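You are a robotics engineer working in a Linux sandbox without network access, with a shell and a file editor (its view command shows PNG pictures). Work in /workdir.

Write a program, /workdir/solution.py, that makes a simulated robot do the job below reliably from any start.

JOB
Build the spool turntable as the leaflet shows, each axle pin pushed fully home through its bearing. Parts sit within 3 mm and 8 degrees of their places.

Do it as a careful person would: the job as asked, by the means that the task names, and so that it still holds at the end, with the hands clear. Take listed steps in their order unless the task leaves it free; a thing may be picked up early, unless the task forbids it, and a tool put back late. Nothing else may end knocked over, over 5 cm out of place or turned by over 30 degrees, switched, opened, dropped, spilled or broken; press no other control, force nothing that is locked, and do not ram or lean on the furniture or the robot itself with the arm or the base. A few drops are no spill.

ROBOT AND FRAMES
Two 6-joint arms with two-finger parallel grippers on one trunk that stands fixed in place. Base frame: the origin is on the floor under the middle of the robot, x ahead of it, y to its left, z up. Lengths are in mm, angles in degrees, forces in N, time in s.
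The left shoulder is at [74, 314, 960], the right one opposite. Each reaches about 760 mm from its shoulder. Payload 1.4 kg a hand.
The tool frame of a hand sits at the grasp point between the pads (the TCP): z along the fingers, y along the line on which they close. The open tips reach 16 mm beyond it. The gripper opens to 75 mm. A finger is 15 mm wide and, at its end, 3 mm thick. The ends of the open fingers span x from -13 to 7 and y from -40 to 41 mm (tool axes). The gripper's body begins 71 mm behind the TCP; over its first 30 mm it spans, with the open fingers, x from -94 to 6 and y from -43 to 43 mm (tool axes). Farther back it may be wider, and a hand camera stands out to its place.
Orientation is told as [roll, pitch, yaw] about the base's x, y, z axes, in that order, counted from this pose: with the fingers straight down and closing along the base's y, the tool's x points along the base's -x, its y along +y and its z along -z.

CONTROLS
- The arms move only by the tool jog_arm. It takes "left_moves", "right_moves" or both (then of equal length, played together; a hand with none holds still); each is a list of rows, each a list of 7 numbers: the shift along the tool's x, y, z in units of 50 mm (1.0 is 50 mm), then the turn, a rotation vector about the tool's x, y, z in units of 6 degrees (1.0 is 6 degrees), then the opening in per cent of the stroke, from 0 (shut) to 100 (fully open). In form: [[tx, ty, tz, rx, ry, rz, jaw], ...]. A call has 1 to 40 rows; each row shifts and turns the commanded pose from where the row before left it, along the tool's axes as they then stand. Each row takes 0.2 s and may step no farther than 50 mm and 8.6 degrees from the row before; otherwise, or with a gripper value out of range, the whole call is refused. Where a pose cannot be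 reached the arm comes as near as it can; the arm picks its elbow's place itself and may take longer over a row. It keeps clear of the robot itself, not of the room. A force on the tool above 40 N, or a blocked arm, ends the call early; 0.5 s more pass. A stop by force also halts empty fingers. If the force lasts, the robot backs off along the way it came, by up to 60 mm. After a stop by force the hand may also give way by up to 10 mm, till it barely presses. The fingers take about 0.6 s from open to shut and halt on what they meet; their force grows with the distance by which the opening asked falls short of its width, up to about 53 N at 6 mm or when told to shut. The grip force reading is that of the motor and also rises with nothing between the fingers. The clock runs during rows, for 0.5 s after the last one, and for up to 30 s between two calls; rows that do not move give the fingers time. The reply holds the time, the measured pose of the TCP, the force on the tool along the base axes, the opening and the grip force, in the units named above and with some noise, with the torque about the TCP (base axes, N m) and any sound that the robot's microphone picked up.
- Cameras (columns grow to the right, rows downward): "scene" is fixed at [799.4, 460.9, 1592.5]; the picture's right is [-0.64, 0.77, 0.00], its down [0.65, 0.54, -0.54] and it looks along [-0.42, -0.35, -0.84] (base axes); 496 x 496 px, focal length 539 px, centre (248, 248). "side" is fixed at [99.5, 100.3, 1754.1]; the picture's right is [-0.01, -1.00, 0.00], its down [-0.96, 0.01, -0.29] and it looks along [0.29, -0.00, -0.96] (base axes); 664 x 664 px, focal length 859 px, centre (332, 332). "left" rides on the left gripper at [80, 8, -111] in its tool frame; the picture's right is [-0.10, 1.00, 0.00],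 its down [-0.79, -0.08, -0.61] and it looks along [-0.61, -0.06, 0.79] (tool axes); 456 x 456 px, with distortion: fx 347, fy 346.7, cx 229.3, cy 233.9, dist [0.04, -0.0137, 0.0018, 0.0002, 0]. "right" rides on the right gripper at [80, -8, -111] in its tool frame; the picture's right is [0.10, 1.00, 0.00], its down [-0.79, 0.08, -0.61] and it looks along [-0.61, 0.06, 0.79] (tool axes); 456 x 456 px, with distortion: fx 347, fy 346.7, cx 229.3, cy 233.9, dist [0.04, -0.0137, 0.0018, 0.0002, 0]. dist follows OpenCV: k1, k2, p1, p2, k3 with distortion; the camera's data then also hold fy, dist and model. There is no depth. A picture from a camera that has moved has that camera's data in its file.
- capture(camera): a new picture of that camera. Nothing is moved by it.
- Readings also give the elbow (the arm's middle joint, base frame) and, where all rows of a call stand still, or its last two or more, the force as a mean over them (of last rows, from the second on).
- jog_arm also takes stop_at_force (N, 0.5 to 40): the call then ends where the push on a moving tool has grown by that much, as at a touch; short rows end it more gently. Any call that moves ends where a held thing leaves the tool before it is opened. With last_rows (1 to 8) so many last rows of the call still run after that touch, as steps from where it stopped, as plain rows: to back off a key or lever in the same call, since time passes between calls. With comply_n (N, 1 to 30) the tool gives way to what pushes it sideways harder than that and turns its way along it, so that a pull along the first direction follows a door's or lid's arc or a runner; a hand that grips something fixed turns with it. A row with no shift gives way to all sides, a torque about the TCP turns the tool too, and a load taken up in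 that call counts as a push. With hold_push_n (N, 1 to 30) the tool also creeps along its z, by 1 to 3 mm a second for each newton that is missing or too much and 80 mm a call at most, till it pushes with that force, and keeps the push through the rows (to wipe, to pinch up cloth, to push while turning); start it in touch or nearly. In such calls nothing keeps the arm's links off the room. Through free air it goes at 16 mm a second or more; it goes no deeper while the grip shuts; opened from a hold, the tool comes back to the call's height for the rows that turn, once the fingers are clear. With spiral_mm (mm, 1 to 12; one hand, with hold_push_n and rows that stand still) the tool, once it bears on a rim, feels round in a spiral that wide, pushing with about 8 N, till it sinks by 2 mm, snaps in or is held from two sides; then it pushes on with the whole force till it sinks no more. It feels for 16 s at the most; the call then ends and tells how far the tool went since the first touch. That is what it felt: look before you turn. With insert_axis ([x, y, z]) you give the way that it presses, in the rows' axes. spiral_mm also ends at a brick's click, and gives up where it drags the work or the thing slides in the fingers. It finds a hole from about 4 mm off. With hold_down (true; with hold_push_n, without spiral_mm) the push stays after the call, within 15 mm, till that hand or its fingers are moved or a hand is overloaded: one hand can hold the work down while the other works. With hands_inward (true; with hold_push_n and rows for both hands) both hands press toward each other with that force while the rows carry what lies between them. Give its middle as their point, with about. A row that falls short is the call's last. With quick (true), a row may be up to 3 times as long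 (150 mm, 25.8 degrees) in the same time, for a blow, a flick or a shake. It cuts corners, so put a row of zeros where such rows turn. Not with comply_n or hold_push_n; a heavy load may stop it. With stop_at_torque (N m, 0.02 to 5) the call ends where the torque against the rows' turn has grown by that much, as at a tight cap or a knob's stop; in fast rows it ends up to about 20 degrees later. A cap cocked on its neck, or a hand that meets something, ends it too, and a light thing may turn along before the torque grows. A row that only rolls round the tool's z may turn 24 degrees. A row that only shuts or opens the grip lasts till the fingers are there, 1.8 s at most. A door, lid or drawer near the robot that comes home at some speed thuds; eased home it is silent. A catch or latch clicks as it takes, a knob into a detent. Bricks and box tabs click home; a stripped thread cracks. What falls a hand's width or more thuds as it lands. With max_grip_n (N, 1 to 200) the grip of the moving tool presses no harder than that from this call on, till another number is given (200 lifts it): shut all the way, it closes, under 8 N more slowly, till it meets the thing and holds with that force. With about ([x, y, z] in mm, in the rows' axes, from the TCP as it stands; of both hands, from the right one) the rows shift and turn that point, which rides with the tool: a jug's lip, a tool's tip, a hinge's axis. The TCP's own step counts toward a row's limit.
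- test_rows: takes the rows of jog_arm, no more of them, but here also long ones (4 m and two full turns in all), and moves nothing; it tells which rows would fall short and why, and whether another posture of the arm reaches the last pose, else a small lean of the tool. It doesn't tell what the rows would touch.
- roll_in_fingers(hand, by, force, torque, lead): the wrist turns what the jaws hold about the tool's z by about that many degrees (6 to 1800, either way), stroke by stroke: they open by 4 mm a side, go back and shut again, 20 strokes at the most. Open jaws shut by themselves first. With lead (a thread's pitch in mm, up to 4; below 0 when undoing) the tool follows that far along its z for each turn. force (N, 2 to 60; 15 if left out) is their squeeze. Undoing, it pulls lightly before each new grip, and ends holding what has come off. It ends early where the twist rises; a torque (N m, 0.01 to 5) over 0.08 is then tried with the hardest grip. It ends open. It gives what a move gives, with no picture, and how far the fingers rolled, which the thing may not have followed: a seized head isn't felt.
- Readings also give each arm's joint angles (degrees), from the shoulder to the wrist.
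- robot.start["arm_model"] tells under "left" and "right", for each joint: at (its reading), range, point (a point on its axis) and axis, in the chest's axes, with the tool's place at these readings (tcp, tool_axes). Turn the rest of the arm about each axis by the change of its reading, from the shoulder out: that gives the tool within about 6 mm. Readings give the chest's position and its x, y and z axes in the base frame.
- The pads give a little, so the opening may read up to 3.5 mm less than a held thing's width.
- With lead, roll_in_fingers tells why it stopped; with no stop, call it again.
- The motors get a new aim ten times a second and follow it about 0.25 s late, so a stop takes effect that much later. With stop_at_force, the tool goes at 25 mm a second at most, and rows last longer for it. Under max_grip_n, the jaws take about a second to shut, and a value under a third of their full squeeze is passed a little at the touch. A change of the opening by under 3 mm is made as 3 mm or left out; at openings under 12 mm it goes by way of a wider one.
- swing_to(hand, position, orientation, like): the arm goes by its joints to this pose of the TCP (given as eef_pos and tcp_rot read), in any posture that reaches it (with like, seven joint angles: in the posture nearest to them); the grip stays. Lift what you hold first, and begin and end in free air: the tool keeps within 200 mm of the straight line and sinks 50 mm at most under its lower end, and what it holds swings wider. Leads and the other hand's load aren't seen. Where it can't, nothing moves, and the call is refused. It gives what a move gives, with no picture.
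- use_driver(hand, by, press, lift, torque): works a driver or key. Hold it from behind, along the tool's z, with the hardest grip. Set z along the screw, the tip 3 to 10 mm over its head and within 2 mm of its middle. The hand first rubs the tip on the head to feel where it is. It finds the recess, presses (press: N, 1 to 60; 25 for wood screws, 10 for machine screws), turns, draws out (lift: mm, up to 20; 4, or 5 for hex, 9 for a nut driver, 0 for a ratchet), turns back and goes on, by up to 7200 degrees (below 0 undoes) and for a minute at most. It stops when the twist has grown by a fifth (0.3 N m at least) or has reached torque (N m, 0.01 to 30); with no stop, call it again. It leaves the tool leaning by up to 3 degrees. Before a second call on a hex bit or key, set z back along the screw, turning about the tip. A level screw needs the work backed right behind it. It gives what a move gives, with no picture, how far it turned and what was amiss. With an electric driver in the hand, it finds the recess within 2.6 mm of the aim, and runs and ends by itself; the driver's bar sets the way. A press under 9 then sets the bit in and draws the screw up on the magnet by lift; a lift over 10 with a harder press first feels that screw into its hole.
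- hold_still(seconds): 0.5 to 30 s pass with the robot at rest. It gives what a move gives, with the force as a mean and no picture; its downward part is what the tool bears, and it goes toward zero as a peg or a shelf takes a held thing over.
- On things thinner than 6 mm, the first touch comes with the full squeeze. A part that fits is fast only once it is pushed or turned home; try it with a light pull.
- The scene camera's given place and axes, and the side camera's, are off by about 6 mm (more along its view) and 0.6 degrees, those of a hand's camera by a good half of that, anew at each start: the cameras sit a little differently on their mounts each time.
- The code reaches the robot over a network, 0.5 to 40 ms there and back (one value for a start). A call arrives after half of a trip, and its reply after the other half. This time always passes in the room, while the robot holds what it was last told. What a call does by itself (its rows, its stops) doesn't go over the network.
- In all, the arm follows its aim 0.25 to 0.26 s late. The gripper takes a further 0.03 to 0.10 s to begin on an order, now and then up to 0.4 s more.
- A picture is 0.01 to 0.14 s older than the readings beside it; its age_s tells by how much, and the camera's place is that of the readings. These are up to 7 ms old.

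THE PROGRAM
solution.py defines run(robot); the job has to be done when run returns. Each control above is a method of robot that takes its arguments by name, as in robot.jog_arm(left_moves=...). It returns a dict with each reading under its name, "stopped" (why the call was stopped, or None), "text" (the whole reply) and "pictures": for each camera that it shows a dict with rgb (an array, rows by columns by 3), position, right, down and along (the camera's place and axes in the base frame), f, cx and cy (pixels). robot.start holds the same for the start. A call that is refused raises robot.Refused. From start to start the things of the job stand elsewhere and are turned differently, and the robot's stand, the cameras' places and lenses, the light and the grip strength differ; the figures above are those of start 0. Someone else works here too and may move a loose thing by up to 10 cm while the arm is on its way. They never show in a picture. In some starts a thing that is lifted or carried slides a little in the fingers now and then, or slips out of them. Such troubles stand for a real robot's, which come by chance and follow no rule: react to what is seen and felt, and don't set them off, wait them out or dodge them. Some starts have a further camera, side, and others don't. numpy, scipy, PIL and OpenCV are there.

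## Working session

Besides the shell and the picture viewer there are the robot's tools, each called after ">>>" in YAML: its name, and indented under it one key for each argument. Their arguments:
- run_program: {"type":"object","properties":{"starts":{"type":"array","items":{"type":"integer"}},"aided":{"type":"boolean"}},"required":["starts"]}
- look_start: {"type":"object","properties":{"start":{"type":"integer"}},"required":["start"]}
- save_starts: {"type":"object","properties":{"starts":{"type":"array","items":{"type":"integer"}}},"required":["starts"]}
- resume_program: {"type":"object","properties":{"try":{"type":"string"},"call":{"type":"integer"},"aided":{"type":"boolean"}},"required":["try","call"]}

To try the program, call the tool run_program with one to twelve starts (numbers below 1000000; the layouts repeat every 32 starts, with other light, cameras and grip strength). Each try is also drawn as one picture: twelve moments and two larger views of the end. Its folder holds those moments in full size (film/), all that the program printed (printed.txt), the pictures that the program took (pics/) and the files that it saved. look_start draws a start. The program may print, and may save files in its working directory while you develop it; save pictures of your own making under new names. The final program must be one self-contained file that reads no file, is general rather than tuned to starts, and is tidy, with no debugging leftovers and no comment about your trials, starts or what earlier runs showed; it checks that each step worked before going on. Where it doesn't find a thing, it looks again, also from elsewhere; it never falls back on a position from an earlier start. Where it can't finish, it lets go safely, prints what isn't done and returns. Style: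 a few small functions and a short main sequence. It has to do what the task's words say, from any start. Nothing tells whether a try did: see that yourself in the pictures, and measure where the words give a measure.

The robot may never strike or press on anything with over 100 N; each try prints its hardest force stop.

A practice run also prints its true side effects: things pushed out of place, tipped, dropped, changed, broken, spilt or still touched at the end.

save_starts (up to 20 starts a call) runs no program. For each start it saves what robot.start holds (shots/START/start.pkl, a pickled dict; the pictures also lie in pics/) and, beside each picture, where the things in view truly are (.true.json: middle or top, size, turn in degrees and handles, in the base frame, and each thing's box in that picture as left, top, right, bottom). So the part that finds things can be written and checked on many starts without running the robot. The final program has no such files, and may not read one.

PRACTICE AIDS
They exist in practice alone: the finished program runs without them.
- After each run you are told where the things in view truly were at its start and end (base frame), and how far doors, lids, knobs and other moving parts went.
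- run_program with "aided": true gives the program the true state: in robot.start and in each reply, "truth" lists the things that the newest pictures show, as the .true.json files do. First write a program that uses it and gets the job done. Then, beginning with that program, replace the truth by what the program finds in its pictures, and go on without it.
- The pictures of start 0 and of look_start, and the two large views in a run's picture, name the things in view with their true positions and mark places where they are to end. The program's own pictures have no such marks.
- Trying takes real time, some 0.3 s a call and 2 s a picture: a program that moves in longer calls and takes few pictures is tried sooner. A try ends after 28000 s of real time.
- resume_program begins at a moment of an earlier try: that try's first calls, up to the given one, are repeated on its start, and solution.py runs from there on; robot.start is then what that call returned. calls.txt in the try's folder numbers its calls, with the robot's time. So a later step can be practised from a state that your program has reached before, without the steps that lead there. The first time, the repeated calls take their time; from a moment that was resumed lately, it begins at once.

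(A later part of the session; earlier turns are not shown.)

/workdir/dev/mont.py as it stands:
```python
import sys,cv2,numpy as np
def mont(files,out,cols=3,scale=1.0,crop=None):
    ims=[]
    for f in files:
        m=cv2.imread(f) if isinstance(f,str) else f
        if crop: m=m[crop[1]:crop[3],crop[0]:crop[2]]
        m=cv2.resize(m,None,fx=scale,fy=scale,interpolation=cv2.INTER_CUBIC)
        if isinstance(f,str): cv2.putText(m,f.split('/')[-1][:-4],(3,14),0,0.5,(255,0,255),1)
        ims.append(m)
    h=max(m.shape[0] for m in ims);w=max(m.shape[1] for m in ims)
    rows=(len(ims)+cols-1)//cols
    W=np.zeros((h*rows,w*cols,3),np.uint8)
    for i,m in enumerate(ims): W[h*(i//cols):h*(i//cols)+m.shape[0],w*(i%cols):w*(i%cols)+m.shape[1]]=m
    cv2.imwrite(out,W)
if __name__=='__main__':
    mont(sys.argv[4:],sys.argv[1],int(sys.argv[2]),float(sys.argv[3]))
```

View /workdir/runs/017_start0/film.png

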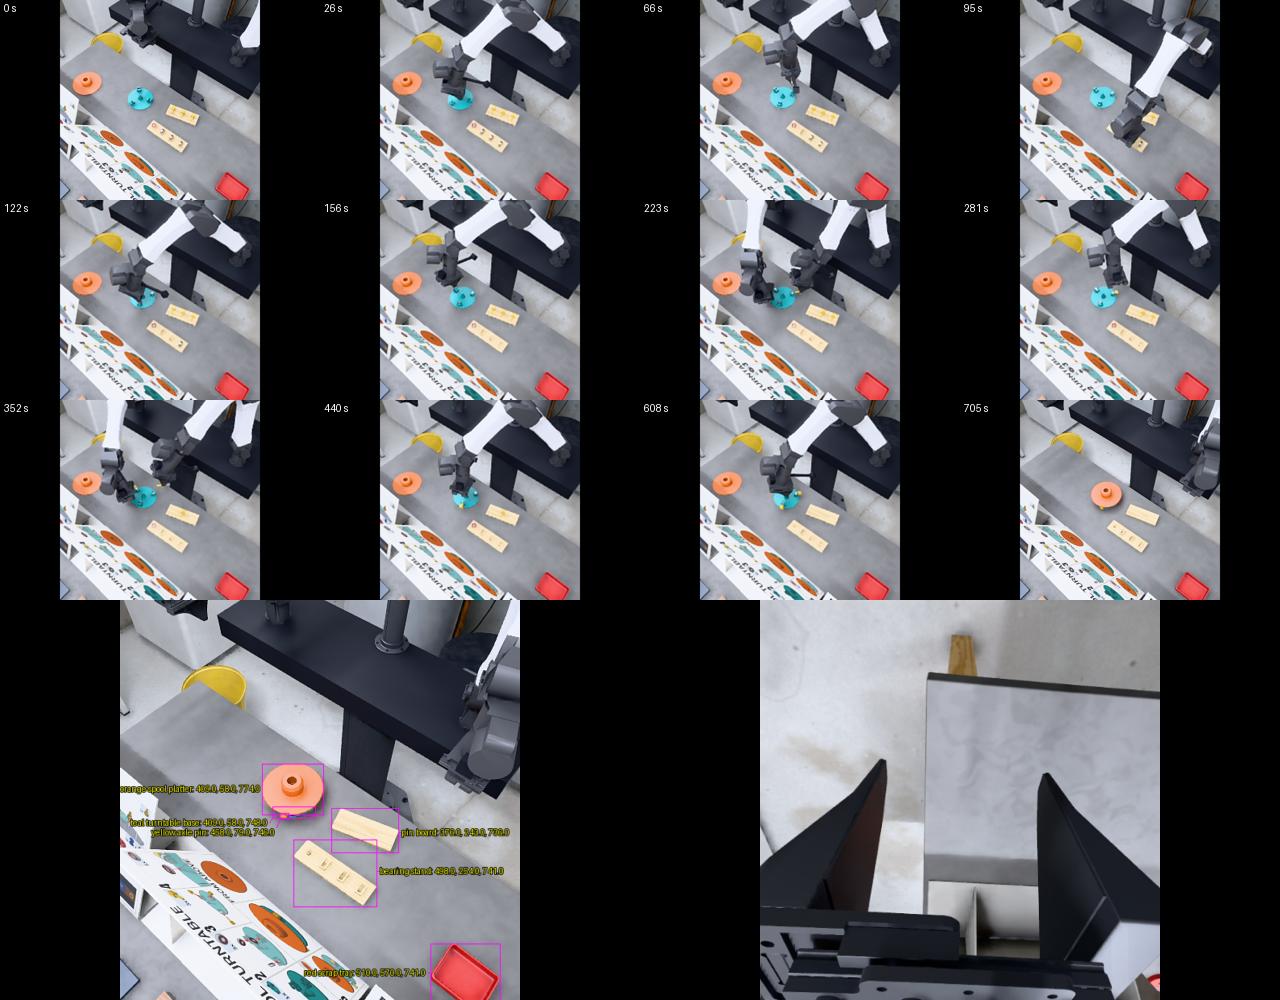

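```bash
cd /workdir; cat > dev/tru.py <<'E'
# print true position of things whenever it changes: run name-fragment
import pickle,sys
L=pickle.load(open(sys.argv[1]+'/log.pkl','rb')); last=None
for n,(k,r,a) in enumerate(L):
    t=[(x['centre'],x['yaw'],x['tilt']) for x in r.get('truth') or [] if sys.argv[2] in x['name']]
    if t and t!=last and k=='cap': print(n,*t,end=' | '); last=t
print()
E
python3 dev/tru.py runs/017_start0 teal; python3 dev/tru.py runs/017_start4 teal; sed -n '/hold_base/,$p' runs/017_start4/trace.txt | grep -v "nudge\|track\|held\|grip\|truth\|CHECK" | cut -c1-130;  python3 dev/mont.py /tmp/a.jpg 3 0.6 runs/017_start0/ov/{0127,0132,0142,0144,0146,0344}.jpg
```

```text
3 ([433.0, 41.0, 748.0], 139.0, 0) | 19 ([420.0, 43.0, 748.0], 175.0, 0) | 119 ([420.0, 43.0, 748.0], 176.0, 0) | 127 ([420.0, 43.0, 749.0], 176.0, 0) | 132 ([420.0, 43.0, 748.0], 176.0, 0) | 142 ([416.0, 46.0, 749.0], 176.0, 1) | 144 ([417.0, 46.0, 748.0], 176.0, 0) | 159 ([415.0, 46.0, 748.0], -66.0, 0) | 178 ([416.0, 46.0, 748.0], -66.0, 0) | 203 ([412.0, 50.0, 749.0], -65.0, 1) | 205 ([412.0, 50.0, 748.0], -65.0, 0) | 220 ([408.0, 54.0, 748.0], 54.0, 0) | 241 ([408.0, 55.0, 748.0], 54.0, 0) | 245 ([408.0, 56.0, 748.0], 54.0, 0) | 249 ([409.0, 56.0, 748.0], 54.0, 0) | 251 ([409.0, 57.0, 748.0], 54.0, 0) | 261 ([410.0, 58.0, 748.0], 54.0, 0) | 271 ([410.0, 58.0, 749.0], 54.0, 0) | 273 ([410.0, 58.0, 748.0], 54.0, 0) | 346 ([409.0, 58.0, 748.0], 54.0, 0) | 
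3 ([488.0, -52.0, 748.0], 88.0, 0) | 21 ([485.0, -9.0, 748.0], 55.0, 0) | 55 ([485.0, -10.0, 748.0], 54.0, 0) | 136 ([486.0, -10.0, 748.0], 54.0, 0) | 140 ([486.0, -9.0, 748.0], 54.0, 0) | 142 ([486.0, -9.0, 749.0], 54.0, 0) | 144 ([486.0, -10.0, 749.0], 54.0, 0) | 150 ([486.0, -9.0, 748.0], 55.0, 0) | 165 ([481.0, -6.0, 749.0], 55.0, 0) | 167 ([481.0, -6.0, 748.0], 55.0, 0) | 183 ([478.0, -4.0, 748.0], -65.0, 0) | 205 ([479.0, -4.0, 748.0], -65.0, 0) | 214 ([479.0, -3.0, 748.0], -65.0, 0) | 237 ([475.0, 0.0, 748.0], -64.0, 0) | 254 ([472.0, 1.0, 748.0], 176.0, 0) | 274 ([473.0, 2.0, 748.0], 176.0, 0) | 278 ([473.0, 3.0, 748.0], 176.0, 0) | 285 ([474.0, 4.0, 748.0], 176.0, 0) | 290 ([474.0, 4.0, 749.0], 177.0, 0) | 292 ([474.0, 4.0, 748.0], 177.0, 0) | 300 ([475.0, 4.0, 748.0], 177.0, 0) | 314 ([473.0, 5.0, 749.0], 177.0, 0) | 316 ([473.0, 5.0, 748.0], 177.0, 0) | 
[120] == hold_base ['right', 'left', '', '']
[129]   steered [ 0.  -1.6  0.9 -0.  -0.2 -0.2] lean 36 j3 61
[130] pressed [ 2.48  1.58 -8.47] [-0.4, -0.9, 4.6]
[130] == insert_pin ['left', '', '']
[140]   steered [-0.3  0.3  0.1  0.5 -0.1 -1.1] lean 34 j3 117
[141] push 8 miss [-1.19  0.49 -0.29  0.05  0.41 -0.12] [-0.1, 0.1, -1.1]
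[142]   pin from home [-13.94  -0.1   -0.12   0.09   2.02  -0.07]
[143] push 15 miss [-2.43 -0.   -0.87 -0.01  0.62 -0.1 ] [-0.6, 0.5, -1.3]
[144]   pin from home [-8.73  0.16 -0.57  0.   -0.3  -0.6 ]
[147] right rose [-2.  -0.5 54.5] [-0.08 -0.53 -0.11 -0.34 -0.1   0.08]
[149] == squeeze_pin ['left', '']
[150] pin 0.63 [-13.01   0.68   0.09  -6.68  -0.29  -0.48]
[162]   steered [ 0.2  0.6 -0.1  0.2  0.1  0.1] lean 16 j3 76
[165] pin 0.61 [ 0.01 -0.07 -0.24 -3.1   0.4  -0.3 ]
[167] pin 0.73 [-0.15 -0.13 -0.17  5.75 -0.16  0.09]
[169] pin 0.81 [-0.09 -0.12 -0.12  1.06  0.15 -0.05]
[169] == shift_base ['left', '', np.float64(-120.0)]
[177]   steered [ 1.1 -0.6  0.6  0.1 -0.4 -0.3] lean 22 j3 62
[183] == pick ['left', '', '', '', '']
[190]   steered [ 0.7  0.2 -0.7  0.   0.  -0.2] lean 33 j3 112
[192] == hold_base ['right', 'left', '', '']
[202]   steered [ 0.2  0.7 -1.9  0.1 -0.4 -0.1] lean 36 j3 64
[203] pressed [ 0.14  2.28 -8.23] [-1.2, -0.8, 2.6]
[203] == insert_pin ['left', '', '']
[212]   steered [ 0.4  0.2  0.  -0.1 -0.3  0.1] lean 34 j3 120
[213] push 15 miss [-0.87  0.06 -1.5  -0.08  0.11  0.08] [-0.2, -0.1, -0.6]
[214]   pin from home [-6.95 -0.06 -0.87  0.03  1.24 -0.23]
[217] right rose [-1.5 -0.5 59.1] [ 0.03 -0.27 -0.57 -0.02 -0.08  0.05]
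[219] == squeeze_pin ['left', '']
[220] pin 0.65 [-9.82  0.07 -0.05  0.35 -0.47  0.37]
[234]   steered [ 0.   0.  -0.3 -0.6  0.5  0.2] lean 15 j3 79
[237] pin 0.68 [ 0.03 -0.04 -0.16  0.89  0.19 -0.19]
[239] pin 0.72 [-0.11  0.01 -0.04  0.54 -0.27  0.02]
[241] pin 0.83 [ 0.03 -0.11 -0.17 -4.92 -0.06 -0.01]
[241] == shift_base ['left', '', np.float64(-120.0)]
[248]   steered [ 0.8 -1.2 -0.3 -0.3 -0.1 -0. ] lean 17 j3 61
[254] == pick ['left', '', '', '', '']
[261]   steered [-0.2 -0.8 -0.1 -0.2  0.4  0.2] lean 33 j3 115
[263] == hold_base ['right', 'left', '', '']
[271]   steered [0.3 0.1 0.8 0.2 0.1 0.3] lean 36 j3 64
[272] pressed [ 2.88  0.44 -8.44] [-1.4, -1.6, 4.3]
[272] == insert_pin ['left', '', '']
[288]   steered [ 0.3 -0.7 -0.5  0.3 -0.4 -0.2] lean 34 j3 122
[289] push 15 miss [-2.23  0.58 -0.41  0.22  0.38 -0.04] [1.3, 0.4, -1.7]
[290]   pin from home [-8.79  0.37  0.25  0.3   1.63 -1.11]
[291] push 21 miss [-1.54  0.22 -0.63  0.25  0.35 -0.04] [0.6, 0.0, -1.1]
[292]   pin from home [-1.41  0.67 -0.54  0.18 -0.1  -0.17]
[293] push 28 miss [-7.3   0.61 -1.3   0.2   1.4  -0.2 ] [-1.5, 1.8, 0.7]
[294]   pin from home [-0.96  0.51 -0.57  0.29  2.07 -0.2 ]
[297] right rose [-0.8  1.3 61. ] [ 0.13 -0.15 -0.65  0.22 -0.26 -0.01]
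[299] == squeeze_pin ['left', '']
[300] pin 0.68 [-3.19  0.02  0.13  1.67 -0.48 -0.05]
[311]   steered [-0.3  0.9 -0.4  0.3  0.2  0. ] lean 16 j3 81
[314] pin 0.65 [-0.04 -0.04 -0.16  1.15  0.47 -0.39]
[316] pin 0.76 [ -0.06  -0.12  -0.33 -10.54   0.09  -0.16]
[318] pin 0.84 [-0.07 -0.12 -0.2   3.02 -0.07  0.05]
[318] == pick ['left', '', '', '', '']
[327]   steered [ 0.9  0.7 -0.2 -0.1 -0.2 -0.4] lean 28 j3 56
[329] == place_bearing ['left']
[336]   steered [ 0.4  0.3  0.4 -0.3 -0.1  1.5] lean 29 j3 86
[338]   bearing at [ 0.9  0.   1.5 -0.3 -0.1 -0.1] [0.7, -0.1, 0.3]
[340]   bearing at [ 0.4  0.  -0.5 -0.2  0.6 -0. ] [-0.1, 0.6, 1.6]
[343]   seated flat bearing 0.95 [-0.1  0.  -0.1  0.1  0.4 -0. ]
[343] == place_platter ['left', 'right']
[352]   steered [ 0.6 -0.2 -0.  -0.1  0.1  0.6] lean 16 j3 94
[358]   platter miss [-3.4  2.7 49.1 -0.6 -0.1 -0. ]
[365]   right F [1.8, 1.7, -1.8]
[366]   platter miss [-2.4 -2.9 17.4 -0.5  0.1 -0. ]
[373]   right F [1.4, 0.2, -1.5]
[374]   platter miss [-1.4  0.9 11.   0.3  0.1  0. ]
[380]   right F [0.0, 1.1, -1.1]
[381]   platter miss [-0.5 -0.  11.7  0.2 -0.4  0. ]
[386]   right F [0.7, 0.7, -1.1]
[387]   platter miss [-0.7 -0.1 11.9  0.  -0.4  0. ]
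[388]   right F [0.9, -0.9, -0.3]
[389]   platter miss [ 0.3  2.7  7.6  0.5 -0.2  0. ]
[390]   right F [-1.1, -0.3, 3.9]
[391]   platter miss [ 0.9  1.7  6.8  0.5 -0.3  0. ]
[395]   platter miss [  2.5  -1.    3.  -11.1   1.5  -0.7]
```

View /tmp/a.jpg

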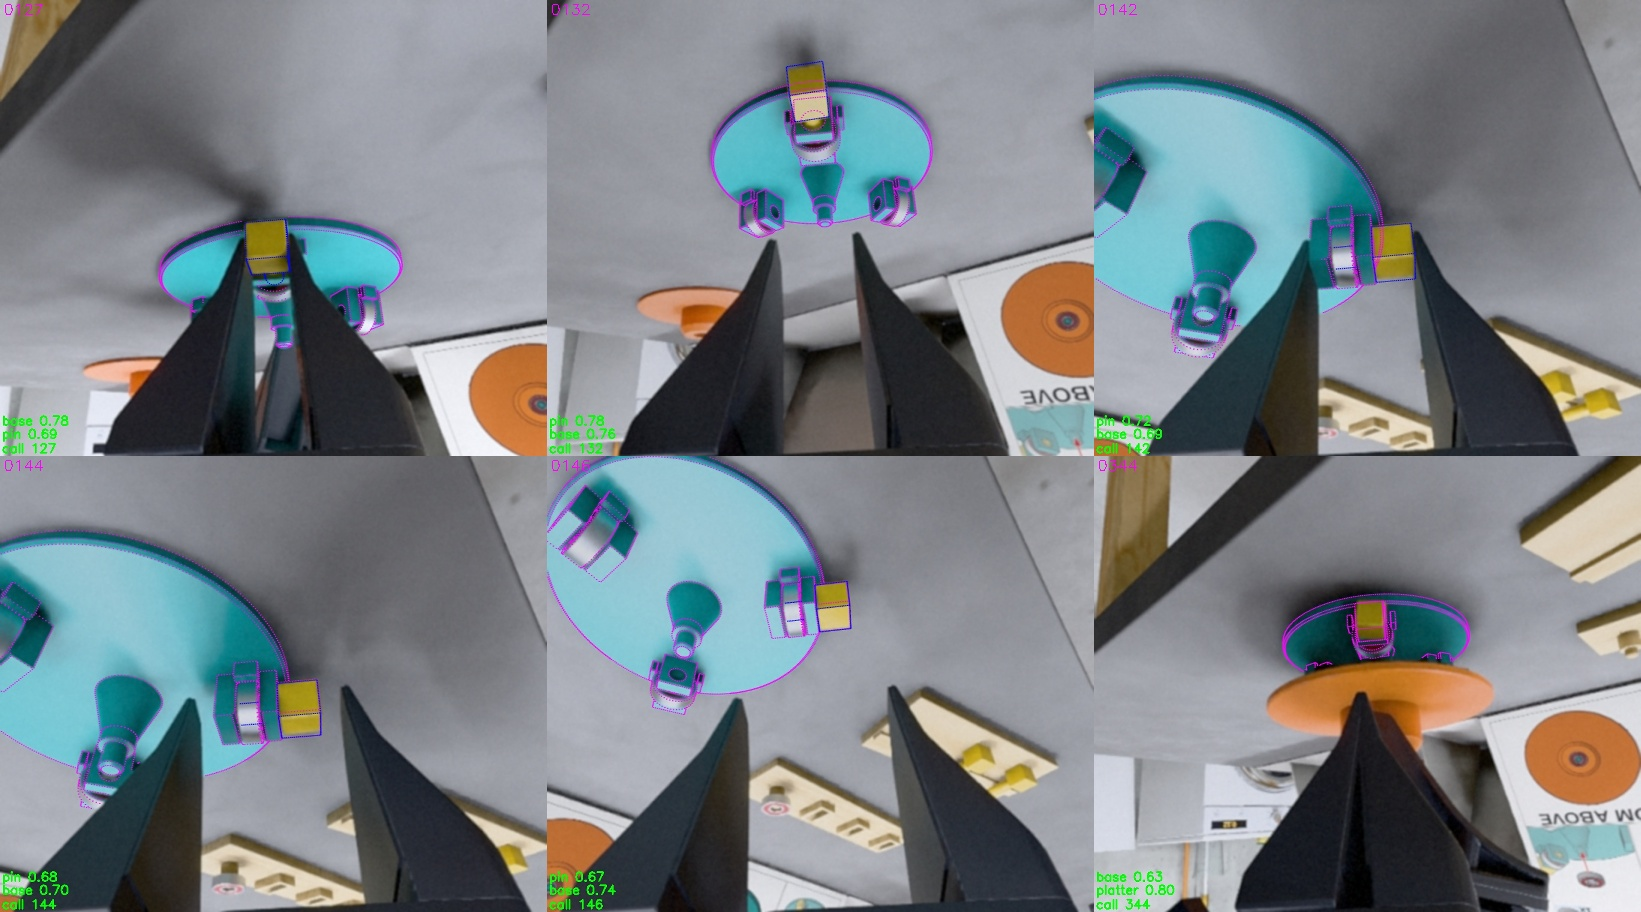

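```bash
cd /workdir && wc -l src/*.py dev/*.py && cat mk.sh && cat src/a_geometry.py src/b_shapes.py
```

```text
   67 src/a_geometry.py
  127 src/b_shapes.py
  164 src/c_vision.py
  142 src/d_arm.py
  159 src/e_hands.py
  208 src/f_steps.py
   19 dev/a2.py
   15 dev/a4.py
   13 dev/a4b.py
   17 dev/a5.py
   21 dev/bundle.py
   31 dev/cal_base.py
    8 dev/cal_base2.py
   46 dev/cal_fing.py
   43 dev/cal_rest.py
   23 dev/cal_rest2.py
   29 dev/dv.py
   29 dev/e1.py
   14 dev/e2.py
   59 dev/e3.py
   17 dev/e4.py
   22 dev/e5.py
   14 dev/e6.py
    9 dev/e7.py
   17 dev/hs.py
   35 dev/lib0.py
   71 dev/lib1.py
   25 dev/m1.py
   16 dev/mont.py
   17 dev/plot.py
   22 dev/reach.py
   17 dev/t1.py
   76 dev/trace.py
    7 dev/tru.py
  114 dev/vis.py
   12 dev/x1.py
   23 dev/x2.py
   12 dev/zoom.py
 1760 total
#!/bin/bash
cat src/[a-f]_*.py dev/trace.py dev/$1.py > solution.py && python3 -c "import ast;ast.parse(open('solution.py').read())"
"""Builds the spool turntable: three upright bearings, three axle pins, the centre bearing, the platter.

Every part is found by fitting its edges in the pictures of the hand cameras, and each hand is steered
by what it sees. Lengths are in mm, angles in degrees, poses are 4x4 matrices.
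"""
from functools import lru_cache
from itertools import product

import cv2
import numpy as np
from numpy.linalg import inv, norm
from scipy.spatial import ConvexHull
from scipy.spatial.transform import Rotation

TABLE = 730.0


class Trouble(Exception):
    """A step did not work out."""


# ---------------------------------------------------------------- poses

def frame(rotation, place):
    pose = np.eye(4)
    pose[:3, :3], pose[:3, 3] = rotation, place
    return pose


def twist(six):
    """The pose of a shift and a rotation vector."""
    return frame(cv2.Rodrigues(np.radians(np.array(six[3:], float)))[0], six[:3])


def untwist(pose):
    return np.r_[pose[:3, 3], Rotation.from_matrix(pose[:3, :3]).as_rotvec(degrees=True)]


def at(x=0, y=0, z=0, yaw=0):
    return twist([x, y, z, 0, 0, yaw])


def pitched(angle):
    return twist([0, 0, 0, 0, angle, 0])


def apply(pose, points):
    return np.asarray(points, float) @ pose[:3, :3].T + pose[:3, 3]


def direction(vector):
    return np.degrees(np.arctan2(vector[1], vector[0]))


def wrap(angle, period=360):
    return (angle + period / 2) % period - period / 2


def hand(place, heading, lean):
    """The tool pose whose fingers point down, tilted by `lean` toward `heading`."""
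    return at(*place, heading) @ pitched(180 - lean)


def raised(pose, height):
    return at(z=height) @ pose


# ---------------------------------------------------------------- shapes of the parts

def box(xs, ys, zs):
    return np.array(list(product(xs, ys, zs)), float)


def lathe(profile, corners=32):
    """Points of a body of revolution about z, from (radius, height) pairs."""
    turn = np.arange(corners) * 2 * np.pi / corners
    return np.vstack([np.c_[r * np.cos(turn), r * np.sin(turn), np.full(corners, z)] for r, z in profile])


class Shape:
    """The edges of convex bodies and of rings (pose, radius) on their faces; `screens` are bodies that hide them."""

    def __init__(self, name, colour, hulls, rings=(), gap=1.0, symmetry=360, screens=()):
        self.name, self.colour, self.hulls, self.rings, self.symmetry = name, colour, hulls, rings, symmetry
        self.radius = max(norm(hull[:, :2], axis=1).max() for hull in hulls)
        self.faces = [np.unique(ConvexHull(corners).equations.round(5), axis=0) for corners in (*hulls, *screens)]
        edges = []
        for corners in hulls:
            hull = ConvexHull(corners)
            normals = hull.equations[:, :3]
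            edges += [(*corners[np.delete(hull.simplices[f], k)], normals[f], normals[g])
                      for (f, k), g in np.ndenumerate(hull.neighbors) if g > f and normals[f] @ normals[g] < 0.99995]
        for pose, radius in rings:
            points = apply(pose, lathe([(radius, 0.01)], 24))
            edges += [(a, b, pose[:3, 2], pose[:3, 2] / 2) for a, b in zip(points, np.roll(points, 1, axis=0))]
        samples = []
        for a, b, one, other in edges:
            count = max(1, round(norm(b - a) / gap))
            samples += [(a + (b - a) * (i + 0.5) / count, (b - a) / norm(b - a), one, other) for i in range(count)]
        self.points, self.tangents, self.one, self.other = np.array(samples).transpose(1, 0, 2)

    def visible(self, eye, outline=False):
        """Indices of the edge points seen from `eye`, or of those on the outline alone."""
        rays = self.points - eye
        one, other = (self.one * rays).sum(1) < 0, (self.other * rays).sum(1) < 0
        sharp = (self.one * self.other).sum(1) < 0.9
        index = np.flatnonzero((one != other) | (one & sharp & (not outline)))
        for faces in self.faces:
            slope = rays[index] @ faces[:, :3].T + 1e-9
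            hit = -(faces[:, :3] @ eye + faces[:, 3] + 0.05) / slope
            enter, leave = np.where(slope < 0, hit, 0).max(1), np.where(slope > 0, hit, np.inf).min(1)
            index = index[(enter >= leave) | ((enter > 1) & (not outline))]
        return index


def base_shape():
    hulls = [lathe([(60, 0), (60, 4), (59, 5)], 96), lathe([(12, 5), (6, 23)]), lathe([(6, 23), (6, 28)]),
             lathe([(3.9, 28), (3.9, 36), (2.9, 37)], 24)]
    rings = []
    for fork in FORKS:
        for side in (-1, 1):
            wall = [(10 + (side < 0), -12), (10 + (side < 0), 7), (5, 7), (4, 6), (4, -12)]
            hulls += [apply(fork, [(side * x, y, z) for x, z in wall for y in (-8, 8)]),
                      apply(fork, box((-4, 4), (side * 10.5, side * 13), (-12, -5.35)))]
        rings += [(fork @ at(x) @ pitched(90 * side), radius)
                  for x, side, radius in ((10, 1, 5.2), (4, -1, 4.2), (-4, 1, 5.2), (-11, -1, 4.2))]
    return Shape("base", "teal", hulls, rings, symmetry=120)


def stand_shape():
    rails = [apply(slot, box((-13, 13), (side * 4.3, side * 8.2), (-12, -5))) for slot in SLOTS for side in (-1, 1)]
    pedestal = apply(PEDESTAL, lathe([(6, -13.5), (6, -3.5)]))
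    return Shape("bearing stand", "wood", [box((-90, 90), (-25, 25), (0, 8)), *rails, pedestal], gap=1.5)


def pin_shape():
    """A pin lies along x, with the middle of its head at the origin."""
    shank = apply(pitched(90), lathe([(3.8, 7), (3.8, 27), (2.6, 28.1)], 24))
    return Shape("pin", "yellow", [box(*[(-6.9, 6.9)] * 3), shank], gap=0.7)


def bearing_shape(name, pose):
    rings = [(pose @ pitched(turn) @ at(z=3.5), radius) for turn in (0, 180) for radius in (9.3, 6.1, 4)]
    return Shape(name, "red", [apply(pose, lathe([(10.9, -3.4), (10.9, 3.4)], 48))], rings, symmetry=1)


@lru_cache
def finger_shape(width):
    tip = [(6.25, 0.1, 14.3), (6.25, 2.8, 14.3), (-5.8, -0.2, 13), (-5.8, 2.8, 13), (6.6, 7.5, -13),
           (6.6, 1.5, -13), (-40, 1.2, -26), (-40, 4, -26)]
    root = [(6.6, 7.5, -13), (6.6, 2, -13), (6.9, 22.6, -50), (6.9, 3, -50), (-30, 3, -45), (-20, 3, -20)]
    return Shape("fingers", "dark", [np.add(part, (0, width / 2, 0)) * (1, side, 1)
                                     for part in (tip, root) for side in (-1, 1)])


class Seat:
    """A place for a small part on a large one, and whether the part is there."""

    def __init__(self, holder, part, pose):
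        self.holder, self.part, self.pose, self.filled = holder, part, pose, holder is not BASE
        screens = [apply(inv(pose), hull) for hull in holder.hulls]
        self.shape = Shape(part.name, part.colour, part.hulls, part.rings, 0.7, screens=screens)


@lru_cache
def assembly(holder, seats):
    """A large part together with the small parts in these seats."""
    hulls = [apply(seat.pose, hull) for seat in seats for hull in seat.part.hulls]
    rings = [(seat.pose @ pose, radius) for seat in seats for pose, radius in seat.part.rings]
    return Shape(holder.name, holder.colour, [*holder.hulls, *hulls], [*holder.rings, *rings])


def loaded(holder):
    return assembly(holder, tuple(seat for seat in SEATS if seat.holder is holder and seat.filled))


# The origins of the large parts lie on the table. A fork's x points outward.
FORKS = [at(yaw=turn) @ at(46, 0, 17) for turn in (0, 120, 240)]
SLOTS = [at(x, 0, 20, 90) for x in (24, -22, -68)]
PEDESTAL = at(68, 0, 21.5)

BASE, STAND, PIN = base_shape(), stand_shape(), pin_shape()
WHEEL = bearing_shape("upright bearing", twist([0, 0, 0, 90, 0, 0]))
BEARING = bearing_shape("flat bearing", at())
BOARD = Shape("pin board", "wood", [box((-70, 70), (-28, 28), (0, 8)), box((-70, 70), (8.3, 16.2), (8, 11))], gap=1.5)
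PLATTER = Shape("platter", "orange", [lathe([(70, 0), (70, 4)], 96), lathe([(25, 4), (25, 27), (21, 33)], 48)],
                [(at(z=33), 11.2)], symmetry=1)

STOCK = [*(Seat(STAND, WHEEL, slot) for slot in SLOTS), Seat(STAND, BEARING, PEDESTAL),
         *(Seat(BOARD, PIN, at(x, -10, 15, 90)) for x in (46, -46, 0))]
WHEEL_SEATS = [Seat(BASE, WHEEL, fork @ at(yaw=90)) for fork in FORKS]
PIN_SEATS = [Seat(BASE, PIN, fork @ at(17, 0, 0, 180)) for fork in FORKS]
POST = Seat(BASE, BEARING, at(z=31.5))
SEATS = [*STOCK, *WHEEL_SEATS, *PIN_SEATS, POST]
```

```bash
cd /workdir && cat src/c_vision.py
```

```text
# ---------------------------------------------------------------- pictures

COLOURS = {"teal": (160, 200, 0.17), "orange": (10, 32, 0.3), "wood": (30, 75, 0.11),
           "yellow": (42, 65, 0.38), "red": (-25, 12, 0.2)}    # hue from, hue to, least saturation


def sample(image, pixels):
    pixels = pixels.astype(np.float32)
    return cv2.remap(image, pixels[..., 0], pixels[..., 1], cv2.INTER_LINEAR)


class View:
    """A hand camera's picture, with the camera's pose in the frame in which poses are wanted."""

    def __init__(self, picture, pose):
        self.pose = pose
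        self.lens = np.array([[picture["f"], 0, picture["cx"]], [0, picture["fy"], picture["cy"]], [0, 0, 1]])
        self.distortion = np.array(picture["dist"], float)
        self.image = cv2.GaussianBlur(picture["rgb"].astype(np.float32), (0, 0), 0.6)
        self.free = np.ones(self.image.shape[:2], np.float32)
        smooth = cv2.GaussianBlur(self.image, (0, 0), 0.8)
        value = smooth.max(2)
        greys = smooth[(value > 50) & (value < 240) & (smooth.min(2) > 0.75 * value)]
        white = np.median(greys / greys.mean(1, keepdims=True), axis=0) if len(greys) > 500 else 1
        self.hue, self.saturation, value = cv2.split(cv2.cvtColor(smooth / white, cv2.COLOR_RGB2HSV))
        self.dark = value < 0.2 * np.percentile(value, 95)

    def mask(self, colour):
        if colour == "dark":
            return self.dark.astype(np.float32)
        low, high, least = COLOURS[colour]
        return (((self.hue - low) % 360 < high - low) & (self.saturation > least) & ~self.dark).astype(np.float32)

    def share(self, colour, pose, points):
        """The share of these points that show the colour."""
        return float(sample(self.mask(colour), self.project(pose, points)[None]).mean())

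    def project(self, pose, points):
        x, y, z = apply(inv(self.pose) @ pose, points).T
        x, y = x / np.maximum(z, 1), y / np.maximum(z, 1)
        k1, k2, p1, p2, k3 = self.distortion
        r2 = np.minimum(x * x + y * y, 1.5)
        gain = 1 + r2 * (k1 + r2 * (k2 + r2 * k3)) + 2 * (p1 * y + p2 * x)
        return np.c_[x * gain + p2 * r2, y * gain + p1 * r2] * self.lens.diagonal()[:2] + self.lens[:2, 2]

    def hide(self, shape, pose):
        """Leaves out of all fits what this shape covers."""
        for hull in shape.hulls:
            outline = cv2.convexHull(self.project(pose, hull).clip(-2000, 2000).round().astype(np.int32))
            cv2.fillConvexPoly(self.free, outline, 0)
            cv2.polylines(self.free, [outline], True, 0, 3)

    def edges(self, shape, pose, reach, image, outline):
        """Model points, the picture edges nearest to them, the edges' normals and their weights."""
        index = shape.visible(apply(inv(pose), self.pose[:3, 3]), outline)
        index = index[sample(self.free, self.project(pose, shape.points)[None])[0, index] > 0.99]
        if len(index) < 12:
            return None
        points, pixels = shape.points[index], self.project(pose, shape.points[index])
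        along = self.project(pose, points + 0.1 * shape.tangents[index]) - pixels
        normals = along[:, ::-1] * (1, -1) / (norm(along, axis=1, keepdims=True) + 1e-9)
        offsets = np.arange(-reach - 1.5, reach + 1.6, 0.5)
        lines = pixels[:, None] + normals[:, None] * offsets[:, None]
        profiles, free = sample(image, lines).reshape(*lines.shape[:2], -1), sample(self.free, lines) > 0.99
        slope = norm(profiles[:, 2:] - profiles[:, :-2], axis=2) * (free[:, 2:] & free[:, :-2])
        a, b, c, offsets = slope[:, :-2], slope[:, 1:-1], slope[:, 2:], offsets[2:-2]
        peaks = b * ((b >= a) & (b > c) & (a > 0) & (c > 0)) * np.exp(-1.5 * (offsets / reach) ** 2)
        best = np.arange(len(index)), peaks.argmax(1)
        a, b, c = a[best], b[best], c[best]
        weights = np.clip((b - 3) / 12, 0, 1) * (peaks[best] > 0)
        offset = (offsets[best[1]] + 0.25 * (a - c) / np.minimum(a - 2 * b + c, -1e-6)) * (weights > 0)
        return points, pixels + normals * offset[:, None], normals, weights

    def fit(self, shape, guess, spread, reaches=(5, 4, 3, 2, 1.5), outline=False):
        """Draws the shape onto the picture's edges; gives its pose and the share of its edges that match."""
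        image = 100 * cv2.GaussianBlur(self.mask(shape.colour), (0, 0), 1) if outline else self.image
        pose, prior = guess, np.diag(1 / np.square(spread))
        for reach in reaches:
            found = self.edges(shape, pose, reach, image, outline)
            if found is None:
                return pose, 0.0
            points, targets, normals, weights = found
            for _ in range(4):
                misses = ((targets - self.project(pose, points)) * normals).sum(1)
                trust = 0.3 * weights / (1 + (misses / (0.3 * reach)) ** 2) / max(1, reach / 2) ** 2
                seen = inv(self.pose) @ pose
                spots = apply(seen, points)
                shifts = np.c_[normals, -(normals * spots[:, :2]).sum(1) / spots[:, 2]] @ seen[:3, :3]
                shifts *= self.lens[0, 0] / spots[:, 2:]
                slopes = np.c_[shifts, np.radians(np.cross(points, shifts))]
                pull = slopes.T @ (trust * misses) - prior @ untwist(inv(guess) @ pose)
                pose = pose @ twist(np.linalg.solve(slopes.T @ (slopes * trust[:, None]) + prior, pull))
        return pose, float(np.mean(weights * (abs(misses) < 0.8)) * min(1, len(points) / (3 * shape.radius)))

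    def search(self, shape, guess, reach, turns=(0,)):
        """Slides the shape's silhouette over the plane of the guess to where it covers its colour best."""
        cell, eye = shape.radius / 45, apply(inv(guess), self.pose[:3, 3])
        half, size = 75, 75 + int(reach / cell)
        grid = (np.indices((2 * size + 1,) * 2).T - size) * cell
        pixels = self.project(guess, np.c_[grid.reshape(-1, 2), np.zeros(grid.size // 2)]).reshape(grid.shape)
        colour, free = sample(self.mask(shape.colour) * self.free, pixels), sample(self.free * ~self.dark, pixels)
        best = -np.inf, guess
        for turn in turns:
            inside = np.zeros((2 * half + 1,) * 2, np.float32)
            for hull in shape.hulls:
                rays = apply(at(yaw=turn), hull) - eye
                shadow = (eye[:2] - rays[:, :2] * eye[2] / rays[:, 2:]) / cell + half
                cv2.fillConvexPoly(inside, cv2.convexHull(shadow.clip(-999, 999).round().astype(np.int32)), 1)
            around = cv2.dilate(inside, np.ones((13, 13))) - inside
            score = (cv2.matchTemplate(colour, 2 * inside - around, cv2.TM_CCORR)
                     - cv2.matchTemplate(free, inside, cv2.TM_CCORR)) / inside.sum()
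            _, top, _, place = cv2.minMaxLoc(score)
            if top > best[0]:
                best = top, guess @ at(*(np.array(place) - size + half) * cell, 0, turn)
        return best


def track(view, shape, guess, reach=40):
    """The pose of a large part that lies within `reach` mm of the guess, and how well it fits."""
    turn = 5 if shape.symmetry > 1 else 0.01
    rough = view.search(shape, guess, reach)[1]
    level, loose = (view.fit(shape, rough, (10, 10, rise, tilt, tilt, turn), (14, 10, 7, 5, 3), outline=True)[0]
                    for rise, tilt in ((2, 0.5), (15, 3)))
    others = [at(yaw=-6), at(yaw=6)] if shape is BASE else [at(3), at(-3), at(0, 4), at(0, -4)]
    return max((view.fit(loaded(shape), pose, (10, 10, 5, 1.5, 1.5, turn), (7, 5, 4, 3, 2, 1.5))
                for pose in [guess, level, loose] + [level @ other for other in others]), key=lambda fit: fit[1])


def load_seen(view, shape, pose):
    """How well each small part fits the picture at its place on this holder."""
    return [view.fit(seat.shape, pose @ seat.pose, (1, 1, 1, 1, 1, 1), (2, 1.5))[1]
            for seat in STOCK if seat.holder is shape]


def discover(view, shape, table):
    """The pose of a large part that stands anywhere in plain view, however turned, or None."""
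    holder = shape in (STAND, BOARD)
    score, pose = view.search(shape, table, 400, range(0, 180, 6) if holder else (0,))
    if score < 0.55:
        return None
    pose = view.fit(shape, view.search(shape, pose, 20)[1], (8, 8, 10, 2, 2, 5), (8, 6, 4, 3), outline=True)[0]
    fits = [view.fit(shape, pose @ at(yaw=turn), (4, 4, 6, 2, 2, 2), (3, 2, 1.5))
            for turn in range(0, shape.symmetry, 180 if holder else 5)]
    merits = [quality + sum(load_seen(view, shape, turned)) / 3 for turned, quality in fits]
    pose, quality = view.fit(shape, fits[np.argmax(merits)][0], (10, 10, 10, 3, 3, 5))
    if quality < 0.52 or view.search(shape, pose, 3)[0] < (0.7 if holder else 0.85):
        return None
    if holder:
        return pose if np.ptp(merits) > 0.1 and max(load_seen(view, shape, pose)) > 0.6 else None
    return pose if pose[0, 3] < 690 else None    # farther off stands the leaflet with its drawings


def camera_mount(picture, tool, width):
    """The camera's pose in the tool, from where its own fingers stand in the picture."""
    axes = Rotation.from_matrix(np.c_[picture["right"], picture["down"], picture["along"]]).as_matrix()
    view = View(picture, inv(tool) @ frame(axes, picture["position"]))
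    view.free[300:] = 0
    fingers, spread = finger_shape(round(width)), (4, 4, 4, 0.15, 0.15, 0.15)
    view.mask = lambda colour: np.log(view.image.max(2) + 10)
    fits = [view.fit(fingers, at(*start), spread, (9, 7, 5, 3, 2, 1.5), outline=True)
            for start in product((-5, 0, 5), (-4, 0, 4), (0,))]
    return inv(max(fits, key=lambda fit: fit[1])[0]) @ view.pose
```

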